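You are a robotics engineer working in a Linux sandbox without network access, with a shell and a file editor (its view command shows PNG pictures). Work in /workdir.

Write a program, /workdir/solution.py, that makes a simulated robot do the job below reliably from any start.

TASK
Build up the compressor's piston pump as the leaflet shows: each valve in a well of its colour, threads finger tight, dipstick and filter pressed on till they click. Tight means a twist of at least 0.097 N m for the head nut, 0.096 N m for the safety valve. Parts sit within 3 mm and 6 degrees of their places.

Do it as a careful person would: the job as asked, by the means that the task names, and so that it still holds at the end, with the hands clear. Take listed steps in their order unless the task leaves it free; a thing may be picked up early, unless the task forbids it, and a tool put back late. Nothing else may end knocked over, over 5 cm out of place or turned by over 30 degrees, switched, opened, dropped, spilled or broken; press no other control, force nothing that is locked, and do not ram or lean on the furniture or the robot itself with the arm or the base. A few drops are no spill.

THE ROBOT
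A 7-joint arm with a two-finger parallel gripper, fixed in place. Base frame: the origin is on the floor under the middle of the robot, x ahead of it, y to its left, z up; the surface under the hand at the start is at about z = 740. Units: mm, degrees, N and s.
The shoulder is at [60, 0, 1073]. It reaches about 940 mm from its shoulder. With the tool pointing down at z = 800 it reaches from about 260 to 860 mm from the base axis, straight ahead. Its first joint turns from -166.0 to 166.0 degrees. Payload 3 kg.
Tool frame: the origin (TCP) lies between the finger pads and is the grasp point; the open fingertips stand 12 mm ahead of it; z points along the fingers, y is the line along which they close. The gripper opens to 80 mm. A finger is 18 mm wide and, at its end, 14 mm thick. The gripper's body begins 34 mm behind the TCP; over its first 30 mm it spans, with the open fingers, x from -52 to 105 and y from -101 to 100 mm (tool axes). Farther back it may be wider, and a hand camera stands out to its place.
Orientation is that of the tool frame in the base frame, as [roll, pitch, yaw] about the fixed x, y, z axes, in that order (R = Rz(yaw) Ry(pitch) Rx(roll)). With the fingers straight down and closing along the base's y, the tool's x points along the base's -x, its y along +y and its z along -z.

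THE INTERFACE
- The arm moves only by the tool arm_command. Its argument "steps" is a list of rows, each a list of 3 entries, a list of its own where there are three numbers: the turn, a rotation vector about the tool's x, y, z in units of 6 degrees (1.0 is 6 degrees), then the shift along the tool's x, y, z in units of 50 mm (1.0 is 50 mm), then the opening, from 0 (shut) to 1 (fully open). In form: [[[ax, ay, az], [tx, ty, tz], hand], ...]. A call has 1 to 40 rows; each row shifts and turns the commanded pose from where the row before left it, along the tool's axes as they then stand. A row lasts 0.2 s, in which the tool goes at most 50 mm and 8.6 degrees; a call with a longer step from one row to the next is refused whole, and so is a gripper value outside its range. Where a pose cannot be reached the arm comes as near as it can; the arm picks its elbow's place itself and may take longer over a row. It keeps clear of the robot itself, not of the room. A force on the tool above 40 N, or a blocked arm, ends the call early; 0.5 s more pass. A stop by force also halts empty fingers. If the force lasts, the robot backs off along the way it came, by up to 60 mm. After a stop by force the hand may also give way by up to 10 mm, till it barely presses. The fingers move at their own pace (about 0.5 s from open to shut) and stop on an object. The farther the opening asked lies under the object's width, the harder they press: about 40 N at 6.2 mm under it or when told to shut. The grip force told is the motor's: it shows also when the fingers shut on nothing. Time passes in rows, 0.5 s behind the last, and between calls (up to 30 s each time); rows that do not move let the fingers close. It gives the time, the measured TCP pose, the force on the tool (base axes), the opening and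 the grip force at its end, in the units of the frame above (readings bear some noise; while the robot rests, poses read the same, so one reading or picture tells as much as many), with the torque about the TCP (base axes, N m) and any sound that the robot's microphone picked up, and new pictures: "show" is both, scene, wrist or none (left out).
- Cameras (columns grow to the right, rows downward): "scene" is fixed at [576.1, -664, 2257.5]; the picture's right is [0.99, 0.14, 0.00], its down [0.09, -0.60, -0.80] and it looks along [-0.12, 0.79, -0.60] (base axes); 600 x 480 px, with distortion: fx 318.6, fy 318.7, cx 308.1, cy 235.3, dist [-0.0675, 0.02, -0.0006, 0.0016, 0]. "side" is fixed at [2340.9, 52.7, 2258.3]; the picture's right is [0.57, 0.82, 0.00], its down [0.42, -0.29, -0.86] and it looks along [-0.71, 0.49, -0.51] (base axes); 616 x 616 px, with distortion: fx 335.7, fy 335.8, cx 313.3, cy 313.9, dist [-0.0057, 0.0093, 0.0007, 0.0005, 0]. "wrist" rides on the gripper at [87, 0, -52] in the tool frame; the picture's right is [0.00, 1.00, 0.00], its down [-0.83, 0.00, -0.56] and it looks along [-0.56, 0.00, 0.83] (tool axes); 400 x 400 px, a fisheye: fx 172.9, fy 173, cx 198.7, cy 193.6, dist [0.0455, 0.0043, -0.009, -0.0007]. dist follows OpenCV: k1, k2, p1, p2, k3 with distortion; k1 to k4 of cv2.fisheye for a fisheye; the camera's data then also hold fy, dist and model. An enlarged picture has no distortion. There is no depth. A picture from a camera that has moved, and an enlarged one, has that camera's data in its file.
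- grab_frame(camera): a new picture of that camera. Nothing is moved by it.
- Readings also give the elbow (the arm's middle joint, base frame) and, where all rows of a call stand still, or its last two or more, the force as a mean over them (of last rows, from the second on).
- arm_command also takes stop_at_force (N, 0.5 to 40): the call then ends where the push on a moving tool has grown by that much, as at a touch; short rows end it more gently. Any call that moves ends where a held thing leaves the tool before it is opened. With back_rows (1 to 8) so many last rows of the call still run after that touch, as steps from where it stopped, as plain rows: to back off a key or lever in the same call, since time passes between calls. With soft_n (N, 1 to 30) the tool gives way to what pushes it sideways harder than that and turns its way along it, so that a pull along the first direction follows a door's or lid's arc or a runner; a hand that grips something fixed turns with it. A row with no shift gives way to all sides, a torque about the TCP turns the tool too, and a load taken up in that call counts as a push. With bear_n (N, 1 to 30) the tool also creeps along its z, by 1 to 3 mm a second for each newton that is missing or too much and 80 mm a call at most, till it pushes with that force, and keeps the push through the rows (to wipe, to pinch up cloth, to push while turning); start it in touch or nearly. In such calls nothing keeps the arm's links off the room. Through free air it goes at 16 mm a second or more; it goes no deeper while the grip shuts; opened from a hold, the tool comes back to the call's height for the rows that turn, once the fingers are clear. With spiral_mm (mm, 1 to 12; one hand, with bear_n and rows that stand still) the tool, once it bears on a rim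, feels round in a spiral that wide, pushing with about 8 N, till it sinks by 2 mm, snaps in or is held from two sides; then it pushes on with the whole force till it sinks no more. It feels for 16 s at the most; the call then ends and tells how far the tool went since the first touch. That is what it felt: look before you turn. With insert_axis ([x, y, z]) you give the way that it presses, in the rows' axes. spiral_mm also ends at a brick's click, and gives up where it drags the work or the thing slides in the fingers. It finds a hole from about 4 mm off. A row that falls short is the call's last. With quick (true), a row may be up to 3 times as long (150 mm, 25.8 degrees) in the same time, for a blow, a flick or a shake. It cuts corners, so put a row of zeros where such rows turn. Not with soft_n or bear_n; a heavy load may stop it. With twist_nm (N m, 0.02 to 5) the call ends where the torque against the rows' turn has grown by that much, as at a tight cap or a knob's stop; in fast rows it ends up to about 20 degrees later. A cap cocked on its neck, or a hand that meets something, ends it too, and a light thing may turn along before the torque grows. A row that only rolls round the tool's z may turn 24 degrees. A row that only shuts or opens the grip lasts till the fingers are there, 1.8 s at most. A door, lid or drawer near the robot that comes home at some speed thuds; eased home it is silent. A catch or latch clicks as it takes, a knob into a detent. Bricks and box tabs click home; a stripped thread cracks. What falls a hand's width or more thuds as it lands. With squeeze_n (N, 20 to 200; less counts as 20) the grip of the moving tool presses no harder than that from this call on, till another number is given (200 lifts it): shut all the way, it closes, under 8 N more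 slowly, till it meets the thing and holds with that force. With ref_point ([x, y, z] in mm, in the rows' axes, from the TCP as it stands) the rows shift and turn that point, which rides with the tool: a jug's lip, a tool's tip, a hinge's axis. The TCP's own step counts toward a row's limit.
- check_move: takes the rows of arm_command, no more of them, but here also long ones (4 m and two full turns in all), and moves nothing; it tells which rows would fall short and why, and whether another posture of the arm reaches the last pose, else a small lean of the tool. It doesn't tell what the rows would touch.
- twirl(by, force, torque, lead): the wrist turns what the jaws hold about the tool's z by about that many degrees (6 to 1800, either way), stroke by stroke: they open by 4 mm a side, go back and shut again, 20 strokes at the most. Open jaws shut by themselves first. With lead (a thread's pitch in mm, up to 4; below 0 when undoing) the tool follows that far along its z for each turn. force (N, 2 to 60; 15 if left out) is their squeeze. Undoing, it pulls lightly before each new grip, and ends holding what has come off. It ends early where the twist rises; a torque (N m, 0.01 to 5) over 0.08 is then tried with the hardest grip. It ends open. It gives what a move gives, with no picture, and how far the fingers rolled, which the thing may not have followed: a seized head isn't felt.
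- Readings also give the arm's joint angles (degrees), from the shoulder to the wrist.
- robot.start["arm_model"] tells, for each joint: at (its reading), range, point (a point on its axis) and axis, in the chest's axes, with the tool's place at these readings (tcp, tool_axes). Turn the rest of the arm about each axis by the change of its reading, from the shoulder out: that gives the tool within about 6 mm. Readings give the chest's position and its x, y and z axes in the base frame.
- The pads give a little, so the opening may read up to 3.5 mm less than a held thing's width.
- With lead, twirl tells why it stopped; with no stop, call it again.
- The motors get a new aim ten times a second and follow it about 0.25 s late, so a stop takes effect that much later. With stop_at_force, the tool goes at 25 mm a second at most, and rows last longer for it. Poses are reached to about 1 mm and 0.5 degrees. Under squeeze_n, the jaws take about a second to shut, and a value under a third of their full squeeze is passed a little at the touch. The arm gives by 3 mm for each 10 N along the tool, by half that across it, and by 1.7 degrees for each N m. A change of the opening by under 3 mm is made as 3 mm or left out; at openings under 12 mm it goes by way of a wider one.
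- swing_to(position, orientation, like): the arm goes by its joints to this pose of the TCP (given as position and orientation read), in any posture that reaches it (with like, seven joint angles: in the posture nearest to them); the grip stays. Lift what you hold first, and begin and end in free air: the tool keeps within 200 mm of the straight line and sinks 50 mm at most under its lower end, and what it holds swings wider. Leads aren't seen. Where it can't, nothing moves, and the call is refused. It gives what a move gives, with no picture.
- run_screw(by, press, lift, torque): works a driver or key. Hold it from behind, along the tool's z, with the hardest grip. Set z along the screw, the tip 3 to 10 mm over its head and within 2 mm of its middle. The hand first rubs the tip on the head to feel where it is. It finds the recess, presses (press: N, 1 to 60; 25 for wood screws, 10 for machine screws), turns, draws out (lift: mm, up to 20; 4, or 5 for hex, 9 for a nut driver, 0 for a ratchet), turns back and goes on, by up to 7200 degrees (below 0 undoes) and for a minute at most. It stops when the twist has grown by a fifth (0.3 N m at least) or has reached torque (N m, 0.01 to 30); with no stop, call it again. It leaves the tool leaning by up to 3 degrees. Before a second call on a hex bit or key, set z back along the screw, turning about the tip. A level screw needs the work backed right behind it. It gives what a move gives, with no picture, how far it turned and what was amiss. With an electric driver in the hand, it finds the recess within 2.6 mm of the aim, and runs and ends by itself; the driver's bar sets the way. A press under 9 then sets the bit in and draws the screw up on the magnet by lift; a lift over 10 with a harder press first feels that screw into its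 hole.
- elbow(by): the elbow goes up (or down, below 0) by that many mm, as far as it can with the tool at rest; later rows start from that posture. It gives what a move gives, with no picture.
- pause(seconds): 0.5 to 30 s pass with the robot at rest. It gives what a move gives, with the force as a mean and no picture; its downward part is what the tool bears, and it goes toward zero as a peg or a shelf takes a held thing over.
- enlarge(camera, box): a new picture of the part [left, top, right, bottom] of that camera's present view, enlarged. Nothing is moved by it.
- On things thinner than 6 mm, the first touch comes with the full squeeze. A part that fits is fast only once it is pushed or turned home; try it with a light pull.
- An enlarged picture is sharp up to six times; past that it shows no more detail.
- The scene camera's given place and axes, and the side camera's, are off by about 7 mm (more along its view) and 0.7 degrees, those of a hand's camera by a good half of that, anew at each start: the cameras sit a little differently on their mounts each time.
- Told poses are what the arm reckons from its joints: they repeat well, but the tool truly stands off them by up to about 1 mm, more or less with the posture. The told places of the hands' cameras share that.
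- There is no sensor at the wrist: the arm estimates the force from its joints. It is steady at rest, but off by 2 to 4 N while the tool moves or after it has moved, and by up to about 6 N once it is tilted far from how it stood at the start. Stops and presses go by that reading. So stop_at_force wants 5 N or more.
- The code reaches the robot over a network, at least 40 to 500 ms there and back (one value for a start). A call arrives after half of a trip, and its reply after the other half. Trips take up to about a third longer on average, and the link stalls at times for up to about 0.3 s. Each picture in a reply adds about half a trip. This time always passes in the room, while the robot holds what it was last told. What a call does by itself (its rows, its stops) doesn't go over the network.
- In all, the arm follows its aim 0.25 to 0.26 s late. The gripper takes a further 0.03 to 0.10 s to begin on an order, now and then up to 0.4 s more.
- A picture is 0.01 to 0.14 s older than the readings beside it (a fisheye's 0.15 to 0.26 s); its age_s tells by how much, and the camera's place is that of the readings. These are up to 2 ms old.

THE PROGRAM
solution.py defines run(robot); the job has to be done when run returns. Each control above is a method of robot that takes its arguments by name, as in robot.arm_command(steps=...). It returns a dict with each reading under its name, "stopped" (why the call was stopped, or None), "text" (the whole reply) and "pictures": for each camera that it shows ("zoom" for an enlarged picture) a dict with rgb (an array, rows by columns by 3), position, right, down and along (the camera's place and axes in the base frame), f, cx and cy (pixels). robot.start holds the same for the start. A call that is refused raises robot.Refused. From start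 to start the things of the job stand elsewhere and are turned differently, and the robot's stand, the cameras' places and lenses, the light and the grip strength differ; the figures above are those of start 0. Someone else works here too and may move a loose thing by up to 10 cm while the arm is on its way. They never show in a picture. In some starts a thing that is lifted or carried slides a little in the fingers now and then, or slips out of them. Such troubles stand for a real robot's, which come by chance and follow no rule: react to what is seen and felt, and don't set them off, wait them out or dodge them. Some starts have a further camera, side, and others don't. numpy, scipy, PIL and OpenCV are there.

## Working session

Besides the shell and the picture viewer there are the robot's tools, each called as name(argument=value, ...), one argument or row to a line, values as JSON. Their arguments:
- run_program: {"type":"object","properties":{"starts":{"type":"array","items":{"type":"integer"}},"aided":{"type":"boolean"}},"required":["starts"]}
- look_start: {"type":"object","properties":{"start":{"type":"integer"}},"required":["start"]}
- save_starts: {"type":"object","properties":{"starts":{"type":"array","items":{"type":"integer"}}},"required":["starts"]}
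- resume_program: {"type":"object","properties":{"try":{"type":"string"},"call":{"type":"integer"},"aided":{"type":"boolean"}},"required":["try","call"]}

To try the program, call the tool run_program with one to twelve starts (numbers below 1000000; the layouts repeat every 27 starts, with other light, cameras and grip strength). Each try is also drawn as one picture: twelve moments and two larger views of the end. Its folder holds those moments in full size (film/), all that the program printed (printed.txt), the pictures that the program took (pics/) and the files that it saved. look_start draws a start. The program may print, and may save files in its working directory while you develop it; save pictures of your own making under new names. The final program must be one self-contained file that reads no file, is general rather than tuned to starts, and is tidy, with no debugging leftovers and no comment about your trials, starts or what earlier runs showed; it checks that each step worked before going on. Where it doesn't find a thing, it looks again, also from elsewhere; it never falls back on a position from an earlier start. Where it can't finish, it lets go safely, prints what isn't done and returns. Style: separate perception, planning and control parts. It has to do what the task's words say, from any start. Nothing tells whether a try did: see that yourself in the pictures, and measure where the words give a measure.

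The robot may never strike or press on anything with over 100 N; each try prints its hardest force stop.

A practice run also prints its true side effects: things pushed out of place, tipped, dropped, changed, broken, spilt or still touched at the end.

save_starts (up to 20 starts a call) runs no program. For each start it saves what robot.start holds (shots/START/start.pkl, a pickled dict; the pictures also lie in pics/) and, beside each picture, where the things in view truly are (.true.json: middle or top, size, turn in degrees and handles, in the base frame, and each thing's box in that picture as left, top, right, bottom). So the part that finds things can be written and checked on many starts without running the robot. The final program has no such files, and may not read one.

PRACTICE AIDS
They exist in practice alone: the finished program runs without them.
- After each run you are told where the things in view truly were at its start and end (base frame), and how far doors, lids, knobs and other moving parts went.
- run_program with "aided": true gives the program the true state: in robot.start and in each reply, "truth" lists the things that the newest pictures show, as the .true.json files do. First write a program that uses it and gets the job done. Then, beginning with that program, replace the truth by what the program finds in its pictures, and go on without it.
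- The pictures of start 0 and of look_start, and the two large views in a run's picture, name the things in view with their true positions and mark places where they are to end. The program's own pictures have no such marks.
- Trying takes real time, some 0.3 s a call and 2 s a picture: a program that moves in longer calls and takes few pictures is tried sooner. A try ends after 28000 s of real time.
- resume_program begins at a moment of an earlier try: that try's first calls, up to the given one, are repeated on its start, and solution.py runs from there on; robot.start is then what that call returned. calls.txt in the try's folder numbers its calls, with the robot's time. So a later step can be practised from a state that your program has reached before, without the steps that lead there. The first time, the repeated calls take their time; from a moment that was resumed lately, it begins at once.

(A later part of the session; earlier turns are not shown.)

```bash
cd /workdir; cat src/d_z_scene.py src/e_planning.py
```

```text
@dataclass(eq=False)
class Thing(Body):
    kind: Kind

    def measure(self, picture, reach, yaw, others):
        """Fits the thing's edges where it rests. Returns its pose and their agreement."""
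        frame = self.pose @ Pose(axes=self.kind.resting.R.T)
        return locate(self, [picture], self.kind.spread(reach, yaw), others, frame)


class Scene:
    """What is known to be where."""

    def __init__(self):
        self.level = 740.0  # the bench's top
        self.colour = None  # the bench's colour
        self.pump = None
        self.fixtures = [Body(Shape([post(115, 0, 1200)]), Pose(SHOULDER * (1, 1, 0)))]
        self.loose, self.fitted = [], []
        self.views = []

    def bodies(self, without=None):
        return [body for body in self.fixtures + self.loose + self.fitted if body is not without]

    def of_kind(self, kind):
        return [thing for thing in self.loose if thing.kind is kind]

    def lacks(self, kind):
        return sum(thing.kind is kind for thing in self.loose + self.fitted) < kind.count

    def explains(self, pose, picture):
        """Whether a known body stands where a thing seems to be, or in front of that place."""
        foot = (pose.p + 5 * Z)[None]
        return any(body.hides(foot, picture.camera.p)[0] or body.distance(foot)[0] < 2
                   for body in self.bodies())

    def add(self, thing):
        """Takes in a thing, in place of any smaller ones that were mere spots on it."""
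        self.loose = [other for other in self.loose if other.kind is SAFETY_KIND
                      or thing.distance((other.pose.p + 5 * Z)[None])[0] > 0] + [thing]
        if thing.kind in (COPPER_KIND, MINT_KIND):
            self.fixtures.append(Body(GASKET_REST, thing.pose))

    def forget(self, thing):
        holders = self.of_kind(BLOCK_KIND) if thing.kind is SAFETY_KIND else []
        self.loose = [other for other in self.loose if other not in (thing, *holders)]

    def room(self, points, enough, without=None):
        """The least distance from any body to any of these points, up to what is enough."""
        low, high = points.min(0) - enough, points.max(0) + enough
        return min((body.room(points, enough) for body in self.bodies(without)
                    if np.linalg.norm(body.pose.p - np.clip(body.pose.p, low, high)) < body.shape.radius),
                   default=enough)

    def is_bare(self, points):
        """Tells for each row of points whether the bare bench was seen at all of them."""
        return np.any([view.has("bench", points) > 0.9 for view in self.views], axis=0).mean(1) > 0.95


class Relief:
    """A map of how high the things in a scene stand, each made wider by a margin."""

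    CELL, SIZE = 2.5, 1000

    def __init__(self, scene, without, margin):
        self.heights = np.full((self.SIZE, self.SIZE), scene.level, np.float32)
        outlines = [body.pose @ solid.skin(8 if solid.is_round else np.inf)
                    for body in scene.bodies(without) for solid in body.shape.solids]
        for points in sorted(outlines, key=lambda points: points[:, 2].max()):
            cv2.fillConvexPoly(self.heights, cv2.convexHull(self.cells(points)), points[:, 2].max())
        width = 2 * round(margin / self.CELL) + 1
        self.heights = cv2.dilate(self.heights, cv2.getStructuringElement(cv2.MORPH_ELLIPSE, (width, width)))

    def cells(self, points):
        return np.int32(np.clip(np.round(points[:, :2] / self.CELL + self.SIZE / 2), 0, self.SIZE - 1))

    def under(self, points):
        columns, rows = self.cells(points).T
        return self.heights[rows, columns]

    def depth(self, points):
        """How far these points have to be lifted till all are clear."""
        return np.max(self.under(points) - points[:, 2])


# ======================================================================================
# Planning
# ======================================================================================

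ALOFT = 1035.0  # the tool travels at this height, over everything on the bench,
ALOFT_RADIUS = 700.0  # and no farther than this from the shoulder
SCREW_LIFT = 2.2  # a screwed part is turned this much higher up than it is taken
EASY_TWIST = 45.0  # the middle of the wrist's range, as a twist against the arm's bearing


def radius_of(point):
    return np.hypot(*(point - SHOULDER)[:2])


def polar_pose(angle, radius, height, twist=0.0, lean=0.0):
    """A tool pose as seen from the shoulder. A lean above zero points the fingers outward."""
    position = SHOULDER * (1, 1, 0) + radius * heading(angle) + height * Z
    return Pose(position, turn(angle * Z) @ turn(-lean * Y) @ fingers_down(twist))


def twist_of(tool):
    """How far the hand is turned about its fingers, against the arm's bearing."""
    upright = turn(swing(tool.R[:, 2], -Z)) @ tool.R
    return wrap(bearing(-upright[:, 0]) - bearing(tool.p - SHOULDER) - EASY_TWIST) + EASY_TWIST


def poses_between(start, goal, spacing=15.0, degrees=8.0):
    """Poses on the straight way to a goal, with the hand turning the way that the wrist can."""
    ends = np.array([np.r_[tool.p, swing(-Z, tool.R[:, 2]), bearing(tool.p - SHOULDER) + twist_of(tool)]
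                     for tool in (start, goal)])
    change = ends[1] - ends[0]
    count = max(np.hypot(*change[:2]) / spacing, np.linalg.norm(change[3:]) / degrees)
    return [Pose(row[:3], turn(row[3:6]) @ fingers_down(row[6]))
            for row in np.linspace(*ends, int(count) + 2)]


class Kinematics:
    """The arm's chain of joints, and its postures with the elbow up."""

    MARGIN = 6.0
    LEAST_BEND = 32.0  # an elbow that is straighter than this follows badly

    def __init__(self, start):
        model = start["arm_model"]
        chest = Pose(start["chest position"], np.array(start["chest axes"]).T)
        self.zero, self.range = np.array(model["at"]), np.array(model["range"], float)
        self.range += (self.MARGIN, -self.MARGIN)
        self.range[3, 0] = self.LEAST_BEND
        self.points, self.axes = chest @ model["point"], np.array(model["axis"]) @ chest.R.T
        self.tool = chest @ Pose(model["tcp"], np.array(model["tool_axes"]).T)

    def chain(self, angles):
        """The joints' points and axes, and the tool's pose, at these angles."""
        moved, points, axes = Pose(), [], []
        for point, axis, change in zip(self.points, self.axes, np.radians(angles - self.zero)):
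            points.append(moved @ point)
            axes.append(moved.R @ axis)
            rotation = cv2.Rodrigues(axis * change)[0]
            moved = moved @ Pose(point - rotation @ point, rotation)
        return np.array(points), np.array(axes), moved @ self.tool

    def posture(self, tool):
        """The joint angles for a tool pose, or None where it is out of easy reach."""
        angles = np.array([bearing(tool.p - SHOULDER), 20, 0, 100, 0, 60, -twist_of(tool)])
        free = [0, 1, 3, 4, 5, 6]
        for _ in range(25):
            points, axes, reached = self.chain(angles)
            miss = np.r_[(tool.p - reached.p) / 300, cv2.Rodrigues(tool.R @ reached.R.T)[0][:, 0]]
            if np.abs(miss).max() < 1e-3:
                within = (angles >= self.range[:, 0]) & (angles <= self.range[:, 1])
                return angles if within.all() else None
            slopes = np.c_[np.cross(axes, reached.p - points) / 300, axes][free]
            step = np.degrees(np.linalg.solve(slopes @ slopes.T + 1e-4 * np.eye(6), slopes @ miss))
            angles[free] += step / max(1.0, np.abs(step).max() / 20)
        return None

    def wrist_skin(self, angles):
        """Points all over the wrist and the forearm."""
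        points, axes, _ = self.chain(angles)
        along = axes[4] * np.sign(axes[4] @ (points[3] - points[5]))
        return Pose(points[5], np.c_[along, np.cross(axes[5], along), axes[5]]) @ WRIST_SKIN

    def ascent(self, tool):
        """The way from a pose up to where the arm may swing, and the posture there, or None."""
        straight = (tool.shifted(max(0.0, z - tool.p[2]) * Z) for z in (970, 930, 890))
        clear = next((pose for pose in straight if self.posture(pose) is not None), None)
        inward = -heading(bearing(tool.p - SHOULDER))
        for shift in (0, 40, -40, 80, -80, -120, 130, -170) if clear else ():
            shift += max(0.0, radius_of(tool.p) - ALOFT_RADIUS)
            above = tool.shifted(shift * inward + max(0.0, ALOFT - tool.p[2]) * Z)
            angles = self.posture(above)
            if angles is not None:
                return clear, above, angles
        return None


@dataclass(eq=False)
class Grasp:
    """The tool's pose in a part's frame, the part's width there, and what speaks against it."""
    pose: Pose
    width: float
    cost: float
    floor: float  # the fingertips stay this far over the bench
    skew: float  # the part turns by this much as the jaws shut on it,
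    rake: float  # and one finger draws it this far to the middle

    @property
    def opening(self):
        return self.width + 11 + 2 * abs(self.rake)

    def settled(self, part):
        """The pose that a part takes as the jaws shut."""
        return part @ Pose.level((0, 0, 0), self.skew) @ Pose(self.rake * Y)

    def at(self, part, level):
        """The tool's pose for a part with this pose."""
        tool, reach = self.settled(part) @ self.pose, self.opening / 2 + 14
        tips = tool @ dots((-9, 9), (-reach, reach), FINGERTIP)
        return tool.shifted(max(0.0, level + self.floor - tips[:, 2].min()) * Z)


def grasps(height, width, leans=(0,), shifts=(0,), rolls=(0,), skews=(0,), rakes=(0,), floors=(1.5,),
           azimuths=(0,), best=0, cost=0):
    """All grasps with these leans, shifts, rolls, skews and rakes, each either way."""
    signed = [sorted({sign * value for value in values for sign in (1, -1)})
              for values in (leans, shifts, rolls, skews, rakes)]
    found = []
    for lean, shift, roll, skew, rake, floor, azimuth in itertools.product(*signed, floors, azimuths):
        pose = Pose((shift, 0, height), fingers_down(azimuth) @ turn(lean * Y) @ turn(roll * X))
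        oddness = (abs(abs(lean) - best) / 4 + 8 * abs(shift) / width + abs(roll) / 2 + abs(skew) / 8
                   + 2 * abs(rake) ** 0.5 + (floor - floors[0]) / 2)
        found.append(Grasp(pose, width, cost + oddness, floor, skew, rake))
    return found


def slab_grasps(height, *args, **options):
    return grasps(height, 56, *args, azimuths=(0, 180), **options)


def side_on(choices):
    """The grasps in which the hand camera does not look along the part's axis."""
    return [grasp for grasp in choices if abs(unit(grasp.pose @ CAMERA[0].pose.p - grasp.pose.p)[2]) < 0.88]


@dataclass(eq=False)
class Step:
    """One part and how it is fitted. Heights count from its seat."""
    kind: Kind
    seat: tuple  # in the pump's frame
    entry: float  # the height at which the part may first touch
    rest: float  # the height to which it is lowered
    fitting: list  # the grasps with which it can be fitted
    spare: list  # further grasps with which it can be moved to a better place
    squeeze: float = 40.0
    gap: float = 5.0  # how far each finger opens when it lets go
    finish: str = "lay"  # or "press" or "screw"
    turns: int = 0  # the length of its thread
    twist: float = 0.0  # what counts as tight, in N m


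def leaflet_steps():
    """The leaflet's steps in their order."""
    leans = range(0, 50, 5)
    gasket = slab_grasps(7, (0, 10, 20, 30), (0, 10, 20), (0, 4), floors=(8,))
    lying = range(40, 145, 10)
    dipstick = [*grasps(20, 14, lying, best=90), *grasps(2, 20, lying, floors=(2, 7.5), best=90, cost=2),
                *grasps(-23, 3.7, lying, floors=(3, 7.5), best=90, cost=5)]
    valve = grasps(12, 19, leans, (0, 3), floors=(1.5, 8)) + grasps(12, 19, leans, rakes=(22,))
    nut = grasps(10, 13, leans, (0, 3), skews=(0, 12, 24)) + grasps(10, 13, leans, skews=(0, 20), rakes=(25,))
    return [
        Step(COPPER_KIND, (0, 0, 0), STUD_TOP, 8, gasket, [], squeeze=20),
        Step(DIPSTICK_KIND, OIL_HOLE, 36, 1.5, side_on(grasps(22, 14, (50, 57, 64, 85, 90, 95), best=90)),
             side_on(dipstick), squeeze=200, finish="press"),
        Step(PLATE_KIND, (0, 0, 1.5), STUD_TOP - 1.5, 0, slab_grasps(14, (0, 12)),
             slab_grasps(10, range(0, 60, 6), (0, 20, 38, 52), (0, 4), rakes=(0, 6), floors=(1.5, 4))),
        *[Step(VALVE_KINDS["blue" if y > 0 else "red"], (x, y, 5.5), 6, 0, grasps(19.5, 17), valve, gap=2)
          for x, y in WELLS],
        Step(MINT_KIND, (0, 0, 11.5), STUD_TOP - 11.5, 8, gasket, [], squeeze=20),
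        Step(HEAD_KIND, (0, 0, 13), STUD_TOP - 13, 0, slab_grasps(25) + slab_grasps(27, (12,)),
             slab_grasps(27, range(0, 60, 8), (0, 15, 30), (0, 5, 10)), squeeze=200),
        *[Step(NUT_KIND, (x, y, 39), STUD_TOP - 39, 8.2, grasps(13.5, 13), nut, gap=2.75,
               finish="screw", turns=6, twist=0.097)
          for x, y in STUDS],
        Step(SAFETY_KIND, (BOSS, 0, 44), 8.2, 3.6,
             grasps(24, 17, range(0, 36, 7), rolls=(0, 7), skews=(0, 15), floors=(43,)), [],
             gap=3, finish="screw", turns=3, twist=0.096),
        Step(BASE_KIND, (SPIGOT, 0, 55), 12.2, 1.5, grasps(23.5, 19), grasps(10, 49, leans),
             squeeze=200, finish="press"),
        Step(ELEMENT_KIND, (SPIGOT, 0, 60.3), 12.7, 0, grasps(22, 36),
             grasps(15, 36, leans, floors=(1.5, 8)), squeeze=20),
        Step(COVER_KIND, (SPIGOT, 0, 60.3), 22, 1.5, grasps(20, 50), grasps(17, 50, leans, floors=(1.5, 8)),
             squeeze=200, finish="press")]


@dataclass
class Plan:
    """A part is taken, as if it had the pose source, and brought to the pose target."""
    grasp: Grasp
    source: Pose
    target: Pose


def alike(pose, period):
    """The poses in which a thing with this period is the same as in this one."""
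    return [pose @ Pose.level((0, 0, 0), yaw) for yaw in np.arange(0, 360, period or 15)]


def best_of(rated):
    """Of pairs of a rating (or None) and a choice, the one that is rated best, or two Nones."""
    return max((pair for pair in rated if pair[0] is not None), key=lambda pair: pair[0],
               default=(None, None))


class Planner:
    """Chooses poses of the hand that are in reach and clear of everything in the scene."""

    AMPLE = 12.0  # more room round the hand than this is no better
    BEST = 6 * AMPLE ** 0.5
    HEADROOM = 10.0  # what is carried keeps this far from other things
    BESIDE_THE_PUMP = [(x, y) for x in (-215, -100, 0, 100, 215) for y in (-140, 130)] + [(-215, 0), (215, 0)]

    def __init__(self, kinematics, scene):
        self.kinematics, self.scene = kinematics, scene

    def rate(self, tool, opening, part=None, least=1.2):
        """How good a pose of the hand is, or None where it will not do."""
        points = tool @ hand_skin(opening)
        if points[:, 2].min() < self.scene.level + 1:
            return None
        room = self.scene.room(points, self.AMPLE, part)
        angles = self.kinematics.posture(tool) if room >= least else None
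        if angles is None or self.kinematics.ascent(tool) is None:
            return None
        points = self.kinematics.wrist_skin(angles)
        wrist_room = min(self.scene.room(points, 2 * self.AMPLE, part),
                         points[:, 2].min() - self.scene.level)
        if wrist_room < 3:
            return None
        return 6 * np.sqrt(min(room, wrist_room / 2)) - (abs(twist_of(tool) - EASY_TWIST) / 90) ** 3

    def taking(self, part, grasp):
        """The best of the poses that a part may be said to have, for this grasp."""
        def rate(pose):
            tool = grasp.at(pose, self.scene.level)
            if tool.R[2, 2] > 0 or part.room(tool @ hand_skin(grasp.opening), 2) < 0.5:
                return None
            return self.rate(tool, grasp.opening, part)
        if part.kind.has_heading or part.kind.period:
            poses = alike(part.pose, part.kind.period or 180)
        else:
            poses = alike(Pose(part.pose.p, self.scene.pump.pose.R), ROUND)
        return best_of((rate(pose), pose) for pose in poses)

    def stroke(self, step, seat):
        """Where the hand begins its strokes on a screwed part, and how far it can roll in each."""
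        grasp = step.fitting[0]
        tools = [seat @ Pose(grasp.pose.p + SCREW_LIFT * Z, fingers_down(-angle))
                 for angle in range(0, 360, 10)]
        ratings = np.array([self.rate(tool, grasp.width + 2 * step.gap, least=0.2) or 0 for tool in tools])
        return best_of((rating + span / 30 if rating > 0 else None, (tool, span))
                       for first, tool in enumerate(tools) for span in (60, 120, 180, 240)
                       for rating in [np.roll(ratings, -first)[:span // 10 + 1].min()])[1]

    def seating(self, step, seat, grasp, in_part):
        """The best of the poses that a part may have in its seat, with the tool so placed on it."""
        poses = alike(seat, 360 if step.kind.period == 360 else 6 if step.gap < 3 else 15)
        if step.finish == "screw" and in_part.R[2, 2] < -0.999:
            first = (self.stroke(step, seat) or [seat @ in_part])[0]
            poses = [Pose(seat.p, first.R @ in_part.R.T)]
        return best_of((self.rate(pose @ Pose(step.rest * Z) @ in_part, grasp.width + 2 * step.gap, least=0.2),
                        pose) for pose in poses)

    def fitting(self, part, step, seat):
        """The best plan to take a part from where it is straight to its seat, or None."""
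        best, plan = -np.inf, None
        for grasp in sorted(step.fitting, key=lambda grasp: grasp.cost):
            taken, source = self.taking(part, grasp) if best < self.BEST - grasp.cost else (None, None)
            if taken is not None and best < taken - grasp.cost:
                in_part = grasp.settled(source).inverse() @ grasp.at(source, self.scene.level)
                seated, target = self.seating(step, seat, grasp, in_part)
                if seated is not None and best < min(taken, seated + 6) - grasp.cost:
                    best, plan = min(taken, seated + 6) - grasp.cost, Plan(grasp, source, target)
        return plan

    def bare_places(self, part):
        """Poses for a part on empty bench in easy reach, with the roomiest and nearest first."""
        spots = [polar_pose(angle, radius, self.scene.level).p
                 for angle in range(-60, 121, 3) for radius in range(400, 701, 25)]
        yaws = range(0, 360, 30) if part.kind.has_heading else [0]
        places = [Pose.level(spot, yaw) for spot in spots for yaw in yaws]
        corners = Body(part.shape, part.kind.resting).corners()
        low, high = corners.min(0) - 10, corners.max(0) + 10
        footprint = dots(*np.linspace(low, high, 5).T[:2], 0)
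        points = np.array([place @ footprint for place in places])
        bare = np.flatnonzero(self.scene.is_bare(points))
        rated = [(self.scene.room(points[i] + 5 * Z, 60, part), places[i]) for i in bare]
        rated.sort(key=lambda pair: np.linalg.norm(pair[1].p - part.pose.p) / 20 - pair[0])
        return [place @ part.kind.resting for room, place in rated if room > 5]

    def moving(self, part, step, seat):
        """A plan to move a part to a place from which it can be fitted, or None."""
        best, plan = -np.inf, None
        for grasp in sorted(step.spare, key=lambda grasp: grasp.cost):
            taken, source = self.taking(part, grasp) if best < self.BEST - grasp.cost else (None, None)
            if taken is not None and best < taken - grasp.cost:
                best, plan = taken - grasp.cost, Plan(grasp, source, source)
        if plan is None:
            return None
        resting = part.kind.resting.R.T
        for place in self.bare_places(part)[:300:7]:
            turned_by = (place @ Pose(axes=resting)).yaw - (part.pose @ Pose(axes=resting)).yaw
            yaws = [turned_by] if part.kind.has_heading else range(0, 360, 30)
            targets = [Pose(place.p, turn(yaw * Z) @ plan.source.R) for yaw in yaws]
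            rating, target = best_of((self.rate(plan.grasp.at(target, self.scene.level), plan.grasp.opening,
                                                part, 6), plan.grasp.settled(target)) for target in targets)
            if rating and rating > 12 and self.fitting(Thing(part.shape, target, part.kind), step, seat):
                return Plan(plan.grasp, plan.source, target)
        return None

    def awkward(self, steps):
        """The parts, each with its step, that could not go straight to their seats in their turn."""
        scene = copy.copy(self.scene)
        scene.loose, scene.fitted = list(scene.loose), list(scene.fitted)
        ahead, found = Planner(self.kinematics, scene), []
        for step in steps:
            seat = scene.pump.pose @ Pose(step.seat)
            parts = scene.of_kind(step.kind)
            part = next((part for part in parts if ahead.fitting(part, step, seat)), None)
            if parts and part is None:
                part = parts[0]
                found.append((part, step))
            scene.loose = [other for other in scene.loose if other is not part]
            scene.fitted.append(Thing(step.kind.shape, seat, step.kind))
        return found

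    def carrying(self, start, goal, skin, part, in_hand):
        """A way for the hand and what it holds that keeps as low as it can, or None.

        Of the straight way and those by a point beside the pump, it is the one on which a part
        that slips out would come to the least harm. The skin is that of both, in the tool's frame.
        """
        tight, wide = Relief(self.scene, part, 0), Relief(self.scene, part, self.HEADROOM)
        routes = [poses_between(start, goal)]
        for x, y in self.BESIDE_THE_PUMP:
            stop = Pose(self.scene.pump.pose @ (x, y, 0), goal.R)
            routes.append(poses_between(start, stop) + poses_between(stop, goal)[1:])
        rated = []
        for route in routes:
            heights = [self.lowest(tool, skin, wide if k else tight) for k, tool in enumerate(route)]
            if None in heights:
                continue
            heights = minimum_filter1d(maximum_filter1d(heights, 7), 5)
            way = [Pose((*tool.p[:2], z), tool.R) for tool, z in zip(route, heights)]
            points = np.array([tool @ in_hand for tool in [start, *way]])
            lengths = np.maximum(np.linalg.norm(np.diff(points, axis=0), axis=1), 15)
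            harm = points[1:, 2] - tight.under(points[1:]) + 150 * (wide.under(points[1:]) > self.scene.level + 1)
            rated.append((-lengths @ (harm + 20), way))
        return best_of(rated)[1]

    def lowest(self, tool, skin, relief):
        """The least height at which the tool and the wrist are clear and in reach here, or None."""
        tool = tool.shifted((relief.depth(tool @ skin) + self.HEADROOM) * Z)
        for _ in range(6):
            angles = self.kinematics.posture(tool)
            lift = 25 if angles is None else relief.depth(self.kinematics.wrist_skin(angles)) + self.HEADROOM
            if lift < 1:
                return tool.p[2]
            tool = tool.shifted(lift * Z)
        return None

    def viewpoint(self, target, mount, twist=0.0):
        """A pose, high up, from which the hand camera looks down on a point of the bench."""
        rated = []
        for azimuth in bearing(target - SHOULDER) + np.arange(-90, 181, 45):
            for lean in (34, 24, 12, 0, -12):
                axes = fingers_down(azimuth) @ turn(lean * Y)
                along, offset = axes @ mount.R[:, 2], axes @ mount.p
                distance = max(390, (ALOFT + offset[2] - target[2]) / -along[2])
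                tool = Pose(target - distance * along - offset, axes)
                if radius_of(tool.p) <= ALOFT_RADIUS:
                    rated.append((lean - abs(wrap(twist_of(tool) - twist)) / 12, tool))
        rated.sort(key=lambda pair: -pair[0])
        return next((tool for _, tool in rated if self.rate(tool, FULL_OPENING, least=10)), None)
```

```bash
cd /workdir; cat src/f_control.py src/g_scout.py
```

```text
# ======================================================================================
# Control
# ======================================================================================

ROLL = 23.0  # the most that the hand rolls about its fingers in one row


class Trouble(Exception):
    """A step did not go as planned."""


class Lost(Trouble):
    """A part is not where it was thought to be."""


def rows_through(start, poses, opening, step=40.0, degrees=8.0):
    """The rows of arm_command that take the tool straight from one pose to the next."""
    rows = []
    for goal in poses:
        rotation = turn_vector(start.R.T @ goal.R)
        count = max(1, int(np.ceil(max(np.linalg.norm(goal.p - start.p) / step,
                                       np.linalg.norm(rotation) / degrees))))
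        for k in range(count):
            shift = (start.R @ turn(rotation * k / count)).T @ (goal.p - start.p) / count
            rows.append([(rotation / count / 6).tolist(), (shift / 50).tolist(),
                         float(opening / FULL_OPENING)])
        start = goal
    return rows


class Arm:
    """Moves the tool and the fingers, and keeps the latest readings."""

    def __init__(self, robot):
        self.robot, self.kinematics = robot, Kinematics(robot.start)
        self.sounds = ""
        self.read(robot.start)
        self.aim = self.pose
        self.opening_aim = FULL_OPENING

    def read(self, reply):
        self.reply = reply
        axes = Rotation.from_euler("xyz", reply["orientation"], degrees=True).as_matrix()
        self.pose = Pose(reply["position"], axes)
        self.opening = reply["opening"]
        self.force = np.array(reply["ft_force"])
        self.sounds += str(reply.get("heard") or "")

    def send(self, rows, **options):
        """Runs rows of arm_command. Returns why it was stopped, or None."""
        for first in range(0, len(rows), 40):
            self.read(self.robot.arm_command(steps=rows[first:first + 40], show="none", **options))
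            if self.reply["stopped"]:
                self.aim = self.pose
                if "left the tool" in self.reply["stopped"]:
                    raise Lost("it slipped out of the fingers")
                return self.reply["stopped"]
        return None

    def follow(self, poses, step=40.0, degrees=8.0, rest=0, **options):
        """Goes through these poses. Returns why it was stopped, or None."""
        start, self.aim = self.aim, poses[-1]
        poses = [*poses] + [poses[-1]] * rest
        return self.send(rows_through(start, poses, self.opening_aim, step, degrees), **options)

    def move(self, *poses, **options):
        """Goes through these poses in free air."""
        stopped = self.follow(poses, rest=2, **options)
        miss, twist = np.linalg.norm(self.pose.p - self.aim.p), self.pose.angle_to(self.aim)
        if miss > 2.5 or twist > 1.5:
            self.aim = self.pose
        if stopped or miss > 12 or twist > 5:
            raise Trouble(f"the arm did not get through: {stopped or 'it fell short'}")

    def rise(self):
        if self.pose.p[2] < ALOFT - 20:
            way = self.kinematics.ascent(self.aim)
            self.move(*(way[:2] if way else [self.aim.shifted((ALOFT - self.aim.p[2]) * Z)]))

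    def swing_to(self, goal, angles):
        axes = goal.R @ turn((0.01, 0.01, 0))  # roll and yaw are not defined at a pitch of just 90
        orientation = Rotation.from_matrix(axes).as_euler("xyz", degrees=True)
        self.read(self.robot.swing_to(position=goal.p.tolist(), orientation=orientation.tolist(),
                                      like=angles.tolist()))
        self.aim = self.pose
        if self.reply["stopped"]:
            raise Trouble(f"the arm did not get through: {self.reply['stopped']}")

    def travel(self, goal):
        """Goes up, across and down again, and arrives with the elbow up."""
        way = self.kinematics.ascent(goal)
        if way is None:
            raise Trouble("a pose is out of reach")
        clear, above, angles = way
        self.rise()
        try:
            self.swing_to(above, angles)
        except self.robot.Refused:
            for angle in np.linspace(bearing(self.pose.p - SHOULDER), angles[0], 4):
                via = polar_pose(angle, 520, ALOFT + 50, EASY_TWIST)
                self.swing_to(via, self.kinematics.posture(via))
            self.swing_to(above, angles)
        if np.linalg.norm(goal.p - above.p) > 1:
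            self.move(clear, goal)

    def lag(self, pose):
        """What has to be added to an aim for the tool to be there, if it now has this pose."""
        return np.r_[self.aim.p - pose.p, turn_vector(self.aim.R @ pose.R.T)]

    def set_opening(self, width, squeeze=200):
        self.opening_aim = min(width, FULL_OPENING)
        self.follow([self.aim], rest=2, squeeze_n=squeeze)

    def stroke(self, end, opening):
        """Shuts the fingers, rolls to a pose, opens them and rolls back."""
        start, self.aim, self.opening_aim = self.aim, Pose(end.p, self.aim.R), opening
        rows = rows_through(start, [start, end, end], 0, degrees=ROLL)
        rows += rows_through(end, [end, self.aim, self.aim], opening, degrees=ROLL)
        if self.send(rows):
            raise Trouble(f"a stroke did not get through: {self.reply['stopped']}")

    def holds(self, width):
        return self.opening_aim == 0 and abs(self.opening - width + 0.5) < 4


def offset(pose, lag):
    return Pose(pose.p + lag[:3], turn(lag[3:]) @ pose.R)


class Eye:
    """Takes pictures with the hand camera."""

    def __init__(self, robot, arm):
        self.robot, self.arm = robot, arm
        self.lens = robot.start["pictures"]["wrist"]
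        self.told_mounts = [arm.pose.inverse() @ self.told_pose(self.lens)]
        self.mount = self.told_mounts[0]

    @staticmethod
    def told_pose(data):
        axes = np.array([data["right"], data["down"], data["along"]]).T
        return Pose(data["position"], Rotation.from_matrix(axes).as_matrix())

    def look(self, points, margin=6.0):
        """An enlarged picture of these points, with a margin in pixels of the plain picture."""
        rays = (self.arm.pose @ self.mount).inverse() @ np.atleast_2d(points)
        angle = np.arctan2(np.linalg.norm(rays[:, :2], axis=1), rays[:, 2])
        angle = angle * (1 + sum(k * angle ** (2 * n + 2) for n, k in enumerate(self.lens["dist"])))
        centre = np.array([self.lens["cx"], self.lens["cy"]])
        pixels = np.clip(self.lens["f"] * angle[:, None] * unit(rays[:, :2]), -140, 140) + centre
        half = np.clip(np.ptp(pixels, axis=0).max() / 2 + margin, 28, 110)
        middle = np.clip((pixels.min(0) + pixels.max(0)) / 2, centre - 150 + half, centre + 150 - half)
        return self.zoom(np.r_[middle - half, middle + half])

    def zoom(self, box):
        data = self.robot.enlarge(camera="wrist", box=[float(b) for b in box])["pictures"]["zoom"]
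        told = self.told_pose(data)
        if len(self.told_mounts) < 12:
            self.told_mounts.append(self.arm.pose.inverse() @ told)
        axes = Rotation.from_matrix([mount.R for mount in self.told_mounts]).mean().as_matrix()
        told_mount = Pose(np.mean([mount.p for mount in self.told_mounts], axis=0), axes)
        opening = self.arm.opening if self.arm.opening < FULL_OPENING - 1 else FULL_OPENING - 0.1
        return Picture(data, told @ told_mount.inverse(), self.mount, opening)


class Scout:
    """Takes the hand camera where it has to look, and keeps the scene up to date."""

    WIDE = (99, 90, 299, 290)
    FINGERS = (105, 170, 295, 340)
    ROUND_THE_PUMP = [(-390, -110), (-390, 130), (-130, 150), (-130, -140),
                      (130, -140), (130, 150), (390, 130), (390, -110)]
    FARTHER_OUT = [(600, 0), (260, 0), (0, 120), (0, -120), (-260, 0), (-600, 0)]

    def __init__(self, arm, eye, scene, planner):
        self.arm, self.eye, self.scene, self.planner = arm, eye, scene, planner

    def overlook(self, target, twist=0.0):
        """A wide picture of the bench round a point, or None where the arm cannot get one."""
        tool = self.planner.viewpoint(np.r_[target[:2], self.scene.level], self.eye.mount, twist)
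        if tool is None:
            return None
        self.arm.rise()
        if self.arm.opening_aim < FULL_OPENING:
            self.arm.set_opening(FULL_OPENING)
        self.arm.travel(tool)
        return self.eye.zoom(self.WIDE)

    def find_pump(self):
        """Finds the pump, and with it the bench's height and how the camera sits on the hand."""
        middle = bearing(self.arm.pose.p - SHOULDER) / 2
        pictures = []
        for angle in sorted(range(-60, 121, 30), key=lambda angle: abs(angle - middle)):
            target = polar_pose(angle, 550, 0).p
            for least in (0.2, 0.55):
                picture = self.overlook(target)
                if picture is None:
                    break
                if least < 0.5:
                    self.eye.mount = rough_mount(self.eye.zoom(self.FINGERS))[0]
                    picture.camera = picture.tool @ self.eye.mount
                pictures.append(picture)
                self.scene.colour = bench_colour(pictures)
                sightings = Paints(picture, self.scene.colour).spot(PUMP_KIND, self.scene.level)
                if not sightings or sightings[0][0] < least:
                    break
                target = sightings[0][1].p
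            else:
                if self.measure_pump(locate(Body(PUMP, sightings[0][1]), [picture], (6, 6, 3, 0, 0, 3))[0]):
                    return
        raise Trouble("the pump was not found")

    def measure_pump(self, pose):
        fingers = [self.eye.look(self.arm.pose @ (dots((-9, 9), (40 * side, 54 * side), 3) + z * Z), 4)
                   for side in (1, -1) for z in [np.array([[-9], [9], [9], [-9]])]]
        pictures = []
        for azimuth in bearing(pose.p - SHOULDER) + np.array([-50, 20, 90, 160]):
            self.arm.travel(Pose(pose.p + 175 * Z + 35 * heading(azimuth), fingers_down(azimuth)))
            outline = np.vstack([dots((-70, 70), (-30, 30), 0), dots((-70, 70), (-30, 30), 50), OIL_HOLE])
            pictures.append(self.eye.look(pose @ outline))
        pose = locate(Body(PUMP, pose), pictures, (4, 4, 5, 0, 0, 2))[0]
        mount, pose, agreement = calibrate(self.eye.mount, pose, fingers, pictures)
        if agreement[:len(pictures)].mean() < 0.5:
            return False
        self.eye.mount, self.scene.level = mount, pose.p[2] - DECK_HEIGHT
        self.scene.pump = Body(PUMP, pose)
        self.scene.fixtures.append(self.scene.pump)
        return True

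    def confirm(self, kind, pose):
        """Looks closely at what seems to be a thing of this kind. Returns the thing or None."""
        thing = Thing(kind.shape, pose, kind)
        if kind is LEAFLET_KIND:
            return thing if abs(wrap(pose.yaw - self.scene.pump.pose.yaw)) < 20 else None
        if kind is BLOCK_KIND:
            return thing
        picture = self.eye.look(thing.corners(), 14)
        guesses = [seen for score, seen in Paints(picture, self.scene.colour).spot(kind, self.scene.level)
                   if score > 0.5 and np.linalg.norm(seen.p - pose.p) < 25][:1]
        if kind.period == 360:
            guesses = [guess for seen in guesses for guess in alike(seen, 180)]
        fits = [Thing(kind.shape, guess, kind).measure(picture, 3, 30 if kind.period == 60 else 5,
                                                       self.scene.bodies()) for guess in guesses]
        thing.pose, agreement = max(fits, key=lambda fit: fit[1], default=(pose, 0))
        return thing if agreement > 0.4 else None

    def examine(self, target, twist=0.0):
        """Looks over the bench round a point for the things whose places are not known."""
        picture = self.overlook(target, twist)
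        if picture is None:
            return
        view = Paints(picture, self.scene.colour)
        self.scene.views.append(view)
        for kind in filter(self.scene.lacks, BENCH_KINDS):
            least = 0.8 if kind in (LEAFLET_KIND, BLOCK_KIND) else 0.6
            for score, pose in view.spot(kind, self.scene.level):
                if score > least and self.scene.lacks(kind) and not self.scene.explains(pose, picture):
                    thing = self.confirm(kind, pose)
                    if thing:
                        self.scene.add(thing)

    def search(self, kinds, near=()):
        """Looks near these points, then all over the bench, till nothing of these kinds lacks."""
        spots = [self.scene.pump.pose @ (x, y, 0) for x, y in self.ROUND_THE_PUMP + self.FARTHER_OUT]
        looks = [(point, twist) for point in near for twist in (0, 135)]
        looks += [(spot, 0) for spot in spots] + [(spot, 135) for spot in spots[:8]]
        for target, twist in looks:
            if not any(map(self.scene.lacks, kinds)):
                return
            self.examine(target, twist)
```

```bash
cd /workdir; cat src/h_hand.py src/i_job.py; cat dev/wrapper.py dev/xbase.py dev/build.sh
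```

```text
class Hand:
    """Takes parts, and lays, presses or screws them into their seats."""

    TRIES = [(0, 0), (0, 0), (0.7, 0), (-0.7, 0), (0, 0.7), (0, -0.7)]
    PITCH = 1.25
    HARDEST_PUSH = 31.0
    FINGER_TIGHT = 45.0  # the squeeze with which threads are turned

    def __init__(self, arm, eye, scene, planner):
        self.arm, self.eye, self.scene, self.planner = arm, eye, scene, planner
        self.part = self.grasp = self.held = None

    def take(self, part, plan, squeeze):
        """Looks at a part from close by, grips it and lifts it."""
        arm, grasp, level = self.arm, plan.grasp, self.scene.level
        part.pose, arm.opening_aim = plan.source, grasp.opening
        arm.travel(grasp.at(part.pose, level).shifted(48 * Z))
        picture = self.eye.look(part.corners(), 12)
        pose, agreement = part.measure(picture, 4, 6, self.scene.bodies(part))
        if agreement < 0.45:
            raise Lost(f"the {part.kind.name} is not where it was")
        part.pose, tool = pose, grasp.at(pose, level)
        if self.planner.rate(tool, grasp.opening, part, least=0.3) is None:
            raise Trouble(f"the {part.kind.name} has to be taken another way")
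        aim = offset(tool, 0.7 * arm.lag(picture.tool))
        arm.move(aim.shifted(28 * Z))
        if arm.follow([aim], step=4, rest=2, stop_at_force=10) and arm.pose.p[2] > tool.p[2] + 2.5:
            raise Lost(f"something is in the way of the {part.kind.name}")
        arm.set_opening(0, squeeze)
        self.part, self.grasp, self.held = part, grasp, tool.inverse() @ grasp.settled(pose)
        if not arm.holds(grasp.width):
            raise Lost(f"the fingers did not get the {part.kind.name}")
        arm.move(arm.aim.shifted(12 * Z), step=6)
        self.look_at_held(1.0)

    def carry(self, target):
        """Takes the held part, low and at a moderate pace, to somewhere over a pose."""
        arm, part, goal = self.arm, self.part, target @ self.held.inverse()
        skin = np.vstack([hand_skin(self.grasp.width), self.held @ part.shape.skin(4)])
        way = self.planner.carrying(arm.aim, goal, skin, part, self.held.p)
        if way is None:
            arm.travel(goal.shifted(45 * Z))
        else:
            arm.move(*way, step=20, degrees=8.5)

    def look_at_held(self, reach):
        """Measures how the part sits between the fingers. Returns the tool's pose."""
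        if not self.arm.holds(self.grasp.width):
            raise Lost(f"the {self.part.kind.name} slipped out")
        picture = self.eye.look(Body(self.part.shape, self.arm.pose @ self.held).corners(), 8)
        guess = Body(self.part.shape, picture.tool @ self.held)
        for reach in (reach, 2.5):
            spread = np.array([3 * reach, 0.5, 5 * reach, 1, 5 * reach, 1])
            pose, agreement = locate(guess, [picture], spread, self.scene.bodies(self.part), picture.tool)
            if agreement > 0.5:
                self.held = picture.tool.inverse() @ pose
                return picture.tool
        raise Trouble(f"the {self.part.kind.name} cannot be made out between the fingers")

    def line_up(self, target, entry):
        """Brings the held part just over its entry. Returns the aim that takes it to the target."""
        lags = []
        for height, reach in ((10, 1.0), (4, 0.4)):
            aim = offset(target @ self.held.inverse(), np.mean(lags or [np.zeros(6)], axis=0))
            self.arm.follow([aim.shifted((entry + height) * Z)], step=5, rest=2, stop_at_force=12)
            lags.append(self.arm.lag(self.look_at_held(reach)))
        return offset(target @ self.held.inverse(), np.mean(lags, axis=0))

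    def height_over(self, target):
        return (self.arm.pose @ self.held).p[2] - target.p[2]

    def insert(self, step, target):
        """Lowers the held part into its seat, and tries again a little aside where it catches."""
        arm, entry, rest = self.arm, step.entry, step.rest
        self.carry(target.shifted((entry + 10) * Z))
        for x, y in self.TRIES:
            aim = self.line_up(target.shifted((x, y, 0)), entry)
            arm.sounds = ""
            if not arm.follow([aim.shifted(max(rest, entry - 4) * Z)], step=1, rest=1, stop_at_force=8):
                arm.follow([aim.shifted(rest * Z)], step=2.5 if entry > 20 else 1, rest=2,
                           stop_at_force=14 if step.finish == "press" else 8)
            self.look_at_held(0.6)
            if self.height_over(target) < rest + 2:
                return
            arm.move(arm.aim.shifted((entry + 30 - self.height_over(target)) * Z), step=8)
        raise Trouble(f"the {self.part.kind.name} does not go into its seat")

    def let_go(self, gap):
        self.arm.set_opening(self.grasp.width + 2 * gap)
        self.part = None
        self.arm.move(self.arm.aim.shifted(55 * Z), step=12)

    def set_down(self, target):
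        """Puts the held part on the bench, or back on what held it."""
        part = self.part
        self.carry(target.shifted(10 * Z))
        self.arm.follow([self.line_up(target, 0)], step=2, rest=2, stop_at_force=8)
        part.pose = target
        self.let_go(5.5)

    def press(self):
        """Pushes down ever harder till something clicks. Returns whether it did."""
        arm, start = self.arm, self.arm.aim
        for depth in np.arange(1.5, 26, 1.5):
            if "snap" in arm.sounds or "click" in arm.sounds or arm.force[2] > self.HARDEST_PUSH:
                break
            if arm.follow([start.shifted(-depth * Z)]):
                break
        arm.follow([Pose(np.r_[start.p[:2], arm.pose.p[2]], start.R)], step=5, rest=2)
        return "snap" in arm.sounds or "click" in arm.sounds

    def screw(self, step, target):
        """Turns the held part down its thread, stroke by stroke, and then tightens it."""
        arm, wide = self.arm, self.grasp.width + 2 * step.gap
        first, span = self.planner.stroke(step, target)
        lag = arm.lag(arm.pose) * (1, 1, 0, 1, 1, 0)

        def at(angle, turned):
            height = max(0.0, step.rest - SCREW_LIFT - self.PITCH * turned / 360)
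            return offset(first.nudged([0, 0, -height, 0, 0, angle]), lag)

        if arm.aim.angle_to(first) < 6:
            pivot = Pose(target.p)
            arm.follow([pivot @ Pose.level(-0.4 * k * Z, -20 * k) @ pivot.inverse() @ arm.aim
                        for k in (1, 2, 3)], degrees=ROLL, rest=1)
            arm.set_opening(wide, self.FINGER_TIGHT)
            self.part = None
            arm.move(at(0, 0), degrees=ROLL)
        else:
            self.let_go(step.gap)
            arm.set_opening(wide, self.FINGER_TIGHT)
            arm.travel(at(0, 0).shifted(25 * Z))
            arm.follow([at(0, 0)], step=4, rest=2, stop_at_force=10)
        for turned in range(span, 360 * step.turns + 1, span):
            arm.stroke(at(span, turned), wide)
        twists = [0.0]
        while min(twists[-2:]) < step.twist and len(twists) < 20:
            twists.append(self.tighten([at(angle, np.inf) for angle in range(0, 61, 15)], wide))
            tag('tight', twist=twists[-1])
        arm.move(arm.aim.shifted(55 * Z), step=12)
        if min(twists[-2:]) < step.twist:
            raise Trouble(f"the {step.kind.name} does not get tight")

    def tighten(self, poses, opening):
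        """Rolls the shut fingers through these poses. Returns the twist that the hexagon bore, in N m.

        A hexagon that stays behind forces the jaws apart, and its corners then have a known lever.
        """
        arm, widths, grips = self.arm, [], []
        arm.opening_aim = 0
        for pose in poses:
            arm.follow([pose], degrees=ROLL, rest=2)
            widths.append(arm.opening)
            grips.append(arm.reply["finger_force"])
        arm.set_opening(opening, self.FINGER_TIGHT)
        arm.move(poses[0], degrees=ROLL)
        side = self.grasp.width / np.sqrt(3)
        return 0.7 * side * min(grips[1:]) / 1000 if np.ptp(widths[1:]) > 0.06 * self.grasp.width else 0.0


# ======================================================================================
# The job
# ======================================================================================

class Job:
    """Goes through the leaflet's steps, and checks each before the next."""

    ATTEMPTS = 7

    def __init__(self, robot):
        self.scene, self.arm = Scene(), Arm(robot)
        self.eye, self.planner = Eye(robot, self.arm), Planner(self.arm.kinematics, self.scene)
        self.scout = Scout(self.arm, self.eye, self.scene, self.planner)
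        self.hand = Hand(self.arm, self.eye, self.scene, self.planner)
        self.steps = leaflet_steps()

    def run(self):
        self.scout.find_pump()
        self.scout.search(BENCH_KINDS)
        for part, step in self.planner.awkward(self.steps):
            self.clear_out(part, step)
        while self.steps:
            self.do(self.steps[0])
            self.steps.pop(0)

    def clear_out(self, part, step):
        """Moves a part to a better place while the pump is still low, if that can be done."""
        plan = self.planner.moving(part, step, self.scene.pump.pose @ Pose(step.seat))
        if plan:
            try:
                self.hand.take(part, plan, step.squeeze)
                self.hand.set_down(plan.target)
            except Trouble as trouble:
                print(f"{step.kind.name}: {trouble}")
                self.recover(part, trouble)

    def seat_of(self, step):
        """A step's seat in the base frame. The wells are where the plate has come to lie."""
        plates = [part for part in self.scene.fitted if part.kind is PLATE_KIND]
        seat = self.scene.pump.pose @ Pose(step.seat)
        if step.kind.shape is VALVE:
            seat.p[:2] = (plates[0].pose @ step.seat)[:2]
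        return seat

    def do(self, step):
        seat = self.seat_of(step)
        for _ in range(self.ATTEMPTS):
            if not self.scene.of_kind(step.kind):
                self.scout.search([step.kind])
            part, plan, is_direct = self.choose(step, seat)
            try:
                self.hand.take(part, plan, step.squeeze)
                if is_direct:
                    self.fit(step, part, plan.target)
                    return
                self.hand.set_down(plan.target)
            except Trouble as trouble:
                print(f"{step.kind.name}: {trouble}")
                self.recover(part, trouble)
        raise Trouble(f"the {step.kind.name} could not be fitted")

    def choose(self, step, seat):
        """A part for a step, a plan for it, and whether that takes it straight to its seat."""
        parts = sorted(self.scene.of_kind(step.kind), key=lambda part: abs(radius_of(part.pose.p) - 550))
        for planning in (self.planner.fitting, self.planner.moving):
            for part in parts:
                plan = planning(part, step, seat)
                if plan:
                    return part, plan, planning == self.planner.fitting
        raise Trouble(f"no {step.kind.name} {'can be got at' if parts else 'was found'}")

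    def fit(self, step, part, target):
        hand = self.hand
        hand.insert(step, target)
        if step.finish == "screw":
            hand.screw(step, target)
        else:
            if step.finish == "press":
                tag('press', clicked=hand.press())
            hand.let_go(step.gap)
        part.pose = target
        self.inspect(step, part)
        self.scene.loose.remove(part)
        self.scene.fitted.append(part)

    def inspect(self, step, part):
        """Measures where a part has come to sit."""
        pictures = [self.eye.look(part.corners(), 10)]
        if step.kind is PLATE_KIND:
            azimuth = bearing(-self.arm.aim.R[:, 0]) + 180
            self.arm.travel(Pose(part.pose.p + 80 * Z, fingers_down(azimuth))) if self.planner.rate(Pose(part.pose.p + 80 * Z, fingers_down(azimuth)), 70, part) else None
            pictures.append(self.eye.look(part.corners(), 10))
        yaw = {360: 1, 60: 30, ROUND: 0}[step.kind.period]
        pose, agreement = locate(part, pictures, (1.5, 1.5, 5, 2, 2, yaw), self.scene.bodies(part))
        tag('inspect', off=np.r_[(part.pose.inverse() @ pose).p, pose.tilt], agreement=agreement)
        if step.kind is PLATE_KIND:
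            part.pose = refine(part, pictures, (1.5, 1.5, 0, 0, 0, 1), self.scene.bodies(part))[0]

    def recover(self, part, trouble):
        """Gets the hand free after a step went wrong, and finds the part again."""
        arm, hand = self.arm, self.hand
        if hand.part and arm.holds(hand.grasp.width) and not isinstance(trouble, Lost):
            hand.set_down(part.pose)
            return
        here = arm.pose.p
        arm.set_opening(max(arm.opening + 10, arm.opening_aim))
        hand.part = None
        self.scene.forget(part)
        self.scout.search([part.kind, BLOCK_KIND], near=[part.pose.p, here])

    def stand_down(self):
        """Lets go of what the hand may hold, and leaves it high over the bench."""
        self.arm.rise()


def run(robot):
    job = Job(robot)
    try:
        job.run()
    except (Trouble, robot.Refused) as trouble:
        print(f"Stopped: {trouble}.")
        print("Not done:", ", ".join(step.kind.name for step in job.steps))
    job.stand_down()


# ---------------- development wrapper (not part of the final program) ----------------
import pickle as _pickle, time as _time, traceback as _tb
np.set_printoptions(precision=2,suppress=True,linewidth=200)
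class _Tap:
    def __init__(s, robot):
        s._r=robot; s.start=robot.start; s.Refused=robot.Refused; s.log=[]; s.n=0; s.truth={}; s.pics=[]; s.notes=[]
        s.log.append(dict(name='start',args={},reply=s._strip(robot.start)))
    def _strip(s,r):
        if r.get('truth') is not None: s.last_truth=r['truth']
        r=dict(r); r['pictures']={c:{k:v for k,v in p.items() if k!='rgb'} for c,p in r.get('pictures',{}).items()}; return r
    def __getattr__(s,name):
        f=getattr(s._r,name)
        def call(**kw):
            s.n+=1
            try: r=f(**kw)
            except s.Refused as e:
                s.log.append(dict(name=name,args=kw,refused=str(e))); raise
            s.log.append(dict(name=name,args=kw,reply=s._strip(r),real=_time.time())); return r
        return call
_zoom=Eye.zoom
def _tapped_zoom(self,box):
    p=_zoom(self,box); p.n=TAP.n
    TAP.log[-1]['pic']=dict(tool=(p.tool.p,p.tool.R),mount=(self.mount.p,self.mount.R),opening=self.arm.opening); return p
Eye.zoom=_tapped_zoom
def tag(_t,**kw): TAP.log[-1].setdefault("tags",[]).append((_t,kw))
_run=run
TAP=None
def run(robot):
    global TAP
    TAP=_Tap(robot); t=_time.process_time()
    try: _run(TAP)
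    finally:
        _pickle.dump(TAP.log,open('log.pkl','wb')); print('cpu %.0f s, %d calls'%(_time.process_time()-t,TAP.n))
_DIAG=open('diag.txt','w') if __name__!='offline' else None
def diag(*a):
    c=[e for e in TAP.log if 'clock' in e.get('reply',{})][-1]['reply']['clock']
    print(f'[{TAP.n} {c:.0f}s]',*a,file=_DIAG,flush=True)
_tag0=tag
def tag(_t,**kw):
    _tag0(_t,**kw)
    if _t in('press','inspect','tight'): diag('   ',_t,*[f'{k}={np.round(np.float64(v),2)}' for k,v in kw.items()])
def _wrap(cls,name,after):
    f=getattr(cls,name)
    def g(self,*a,**k):
        t=_time.process_time()
        try: r=f(self,*a,**k)
        except Exception as e:
            if not getattr(e,'told',0): diag('   !!',name,repr(e)); e.told=1
            raise
        after(self,r,_time.process_time()-t,*a,**k); return r
    setattr(cls,name,g)
def _p6(p): return np.round(np.r_[p.p,turn_vector(p.R)],1)
_locate=locate
def locate(body,pictures,*a,**k):
    r=_locate(body,pictures,*a,**k); global _LAST; _LAST=r
    TAP.log[pictures[-1].n].setdefault('fits',[]).append(([n for n,v in globals().items() if v is body.shape][:1],(body.pose.p,body.pose.R),(r[0].p,r[0].R),r[1])); return r
_wrap(Scout,'measure_pump',lambda s,r,t,*a:diag('pump',r,s.scene.pump and (s.scene.pump.pose.p,round(s.scene.pump.pose.yaw,1)),'mount',s.eye.mount.p))
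_wrap(Scout,'confirm',lambda s,r,t,k,p:(diag('  rejected',k.name,p.p[:2].round()) if r is None else None,_tag0('confirm',kind=k.name,ok=r is not None)))
_wrap(Scout,'search',lambda s,r,t,*a,**k:(diag('searched',len(s.scene.views),'views; lacks',[k.name for k in BENCH_KINDS if s.scene.lacks(k)]),_tag0('scene',things=[(o.kind.name,o.pose.p,o.pose.R) for o in s.scene.loose],pump=(s.scene.pump.pose.p,s.scene.pump.pose.R))))
def _lean(g): return round(float(Pose(axes=g.pose.R@fingers_down(0).T).tilt))
_wrap(Job,'choose',lambda s,r,t,step,seat:diag(step.kind.name.upper(),'direct' if r[2] else 'MOVE to %s'%r[1].target.p.round(),'r %.0f'%radius_of(r[0].pose.p),'lean',_lean(r[1].grasp),r[1].grasp.pose.p,'cpu %.0f'%t))
_wrap(Hand,'take',lambda s,r,t,part,plan,sq:diag('    took ag %.2f'%_LAST[1],'off',(plan.source.inverse()@part.pose).p.round(1),'op',s.arm.opening))
_wrap(Hand,'look_at_held',lambda s,r,t,reach:(diag('      held',_p6(s.grasp.pose@s.held),'%.2f'%_LAST[1],'lag',s.arm.lag(r)[:3].round(1),'F',s.arm.force.round(),(s.arm.reply['stopped'] or '')[:12])))
_wrap(Hand,'insert',lambda s,r,t,step,target,*a:diag('    in at',_p6(target.inverse()@s.arm.pose@s.held)))
_wrap(Hand,'screw',lambda s,r,t,*a:diag('    screwed'))
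_wrap(Hand,'set_down',lambda s,r,t,*a:diag('    set down'))
_wrap(Job,'run',lambda s,r,t,*a:diag('DONE'))
_wrap(Planner,'moving',lambda s,r,t,part,*a:diag('moving',part.kind.name,'r %.0f'%radius_of(part.pose.p),r and (_lean(r.grasp),r.grasp.pose.p,r.grasp.skew,r.grasp.rake,r.grasp.floor,'to',r.target.p.round()),'cpu %.0f'%t))
_wrap(Planner,'carrying',lambda s,r,t,start,goal,*a:diag('    way',r and (len(r),[int(p.p[2]-740) for p in r[::3]]),'cpu %.1f'%t))
_wrap(Hand,'carry',lambda s,r,t,*a:diag('    carried; q',s.arm.reply['joint angles']))

KN={'copper gasket':COPPER_KIND,'head gasket':MINT_KIND,'valve plate':PLATE_KIND,'cylinder head':HEAD_KIND,'intake valve':VALVE_KINDS['blue'],'delivery valve':VALVE_KINDS['red'],'head nut':NUT_KIND,'safety valve':SAFETY_KIND,'pump dipstick':DIPSTICK_KIND,'filter base':BASE_KIND,'pleated element':ELEMENT_KIND,'filter cover':COVER_KIND,'drilled block':BLOCK_KIND,'leaflet':LEAFLET_KIND}
NK={v:k for k,v in KN.items()}
def setup(robot):
    "a job with the scene from the table"
    J=Job(robot); T=robot.start['truth']
    lay=max(TABLE,key=lambda s:sum(any(n==t['name'] and np.hypot(v[0]-t['centre'][0],v[1]-t['centre'][1])<4 for n,v in TABLE[s][1]) for t in T))
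    (x,y,yaw),things=TABLE[lay]; pose=Pose.level((x,y,852),yaw); sc=J.scene
    p=J.scout.overlook(pose.p); J.eye.mount=rough_mount(J.eye.zoom(Scout.FINGERS))[0]; p.camera=p.tool@J.eye.mount; tag('fingers')
    pose=locate(Body(PUMP,pose),[p],(8,8,3,0,0,3))[0]
    if not J.scout.measure_pump(pose): diag('PUMP FAILED'); sc.pump=Body(PUMP,pose); sc.fixtures.append(sc.pump)
    for n,v in things:
        if n=='leaflet' and abs(wrap(v[5]-yaw))>20: continue
        sc.add(Thing(KN[n].shape,Pose(v[:3],turn(v[3:])),KN[n]))
    sc.is_bare=lambda pts:(lambda q:((abs(q[...,0])<540)&(q[...,1]>-190)&(q[...,1]<200)).all(1))(sc.pump.pose.inverse()@pts)
    J.rng=np.random.default_rng(int(sum(robot.start['pictures']['wrist']['rgb'][100:110,200,0].astype(int))))
    diag('layout',lay); return J
def truth_of(kind,near):
    T=[t for t in TAP.last_truth if t['name']==NK[kind]]
    return min(T,key=lambda t:np.linalg.norm(np.subtract(t['centre'],near)[:2]),default=None)
def tshort(t): return t and (t['centre'],t['yaw'],t['tilt'])
#!/bin/bash
# build.sh [extra files]: dev build of solution.py
cd /workdir; cat src/*.py "$@" dev/wrapper.py > solution.py; python -c "import ast;ast.parse(open('/workdir/solution.py').read())"
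```

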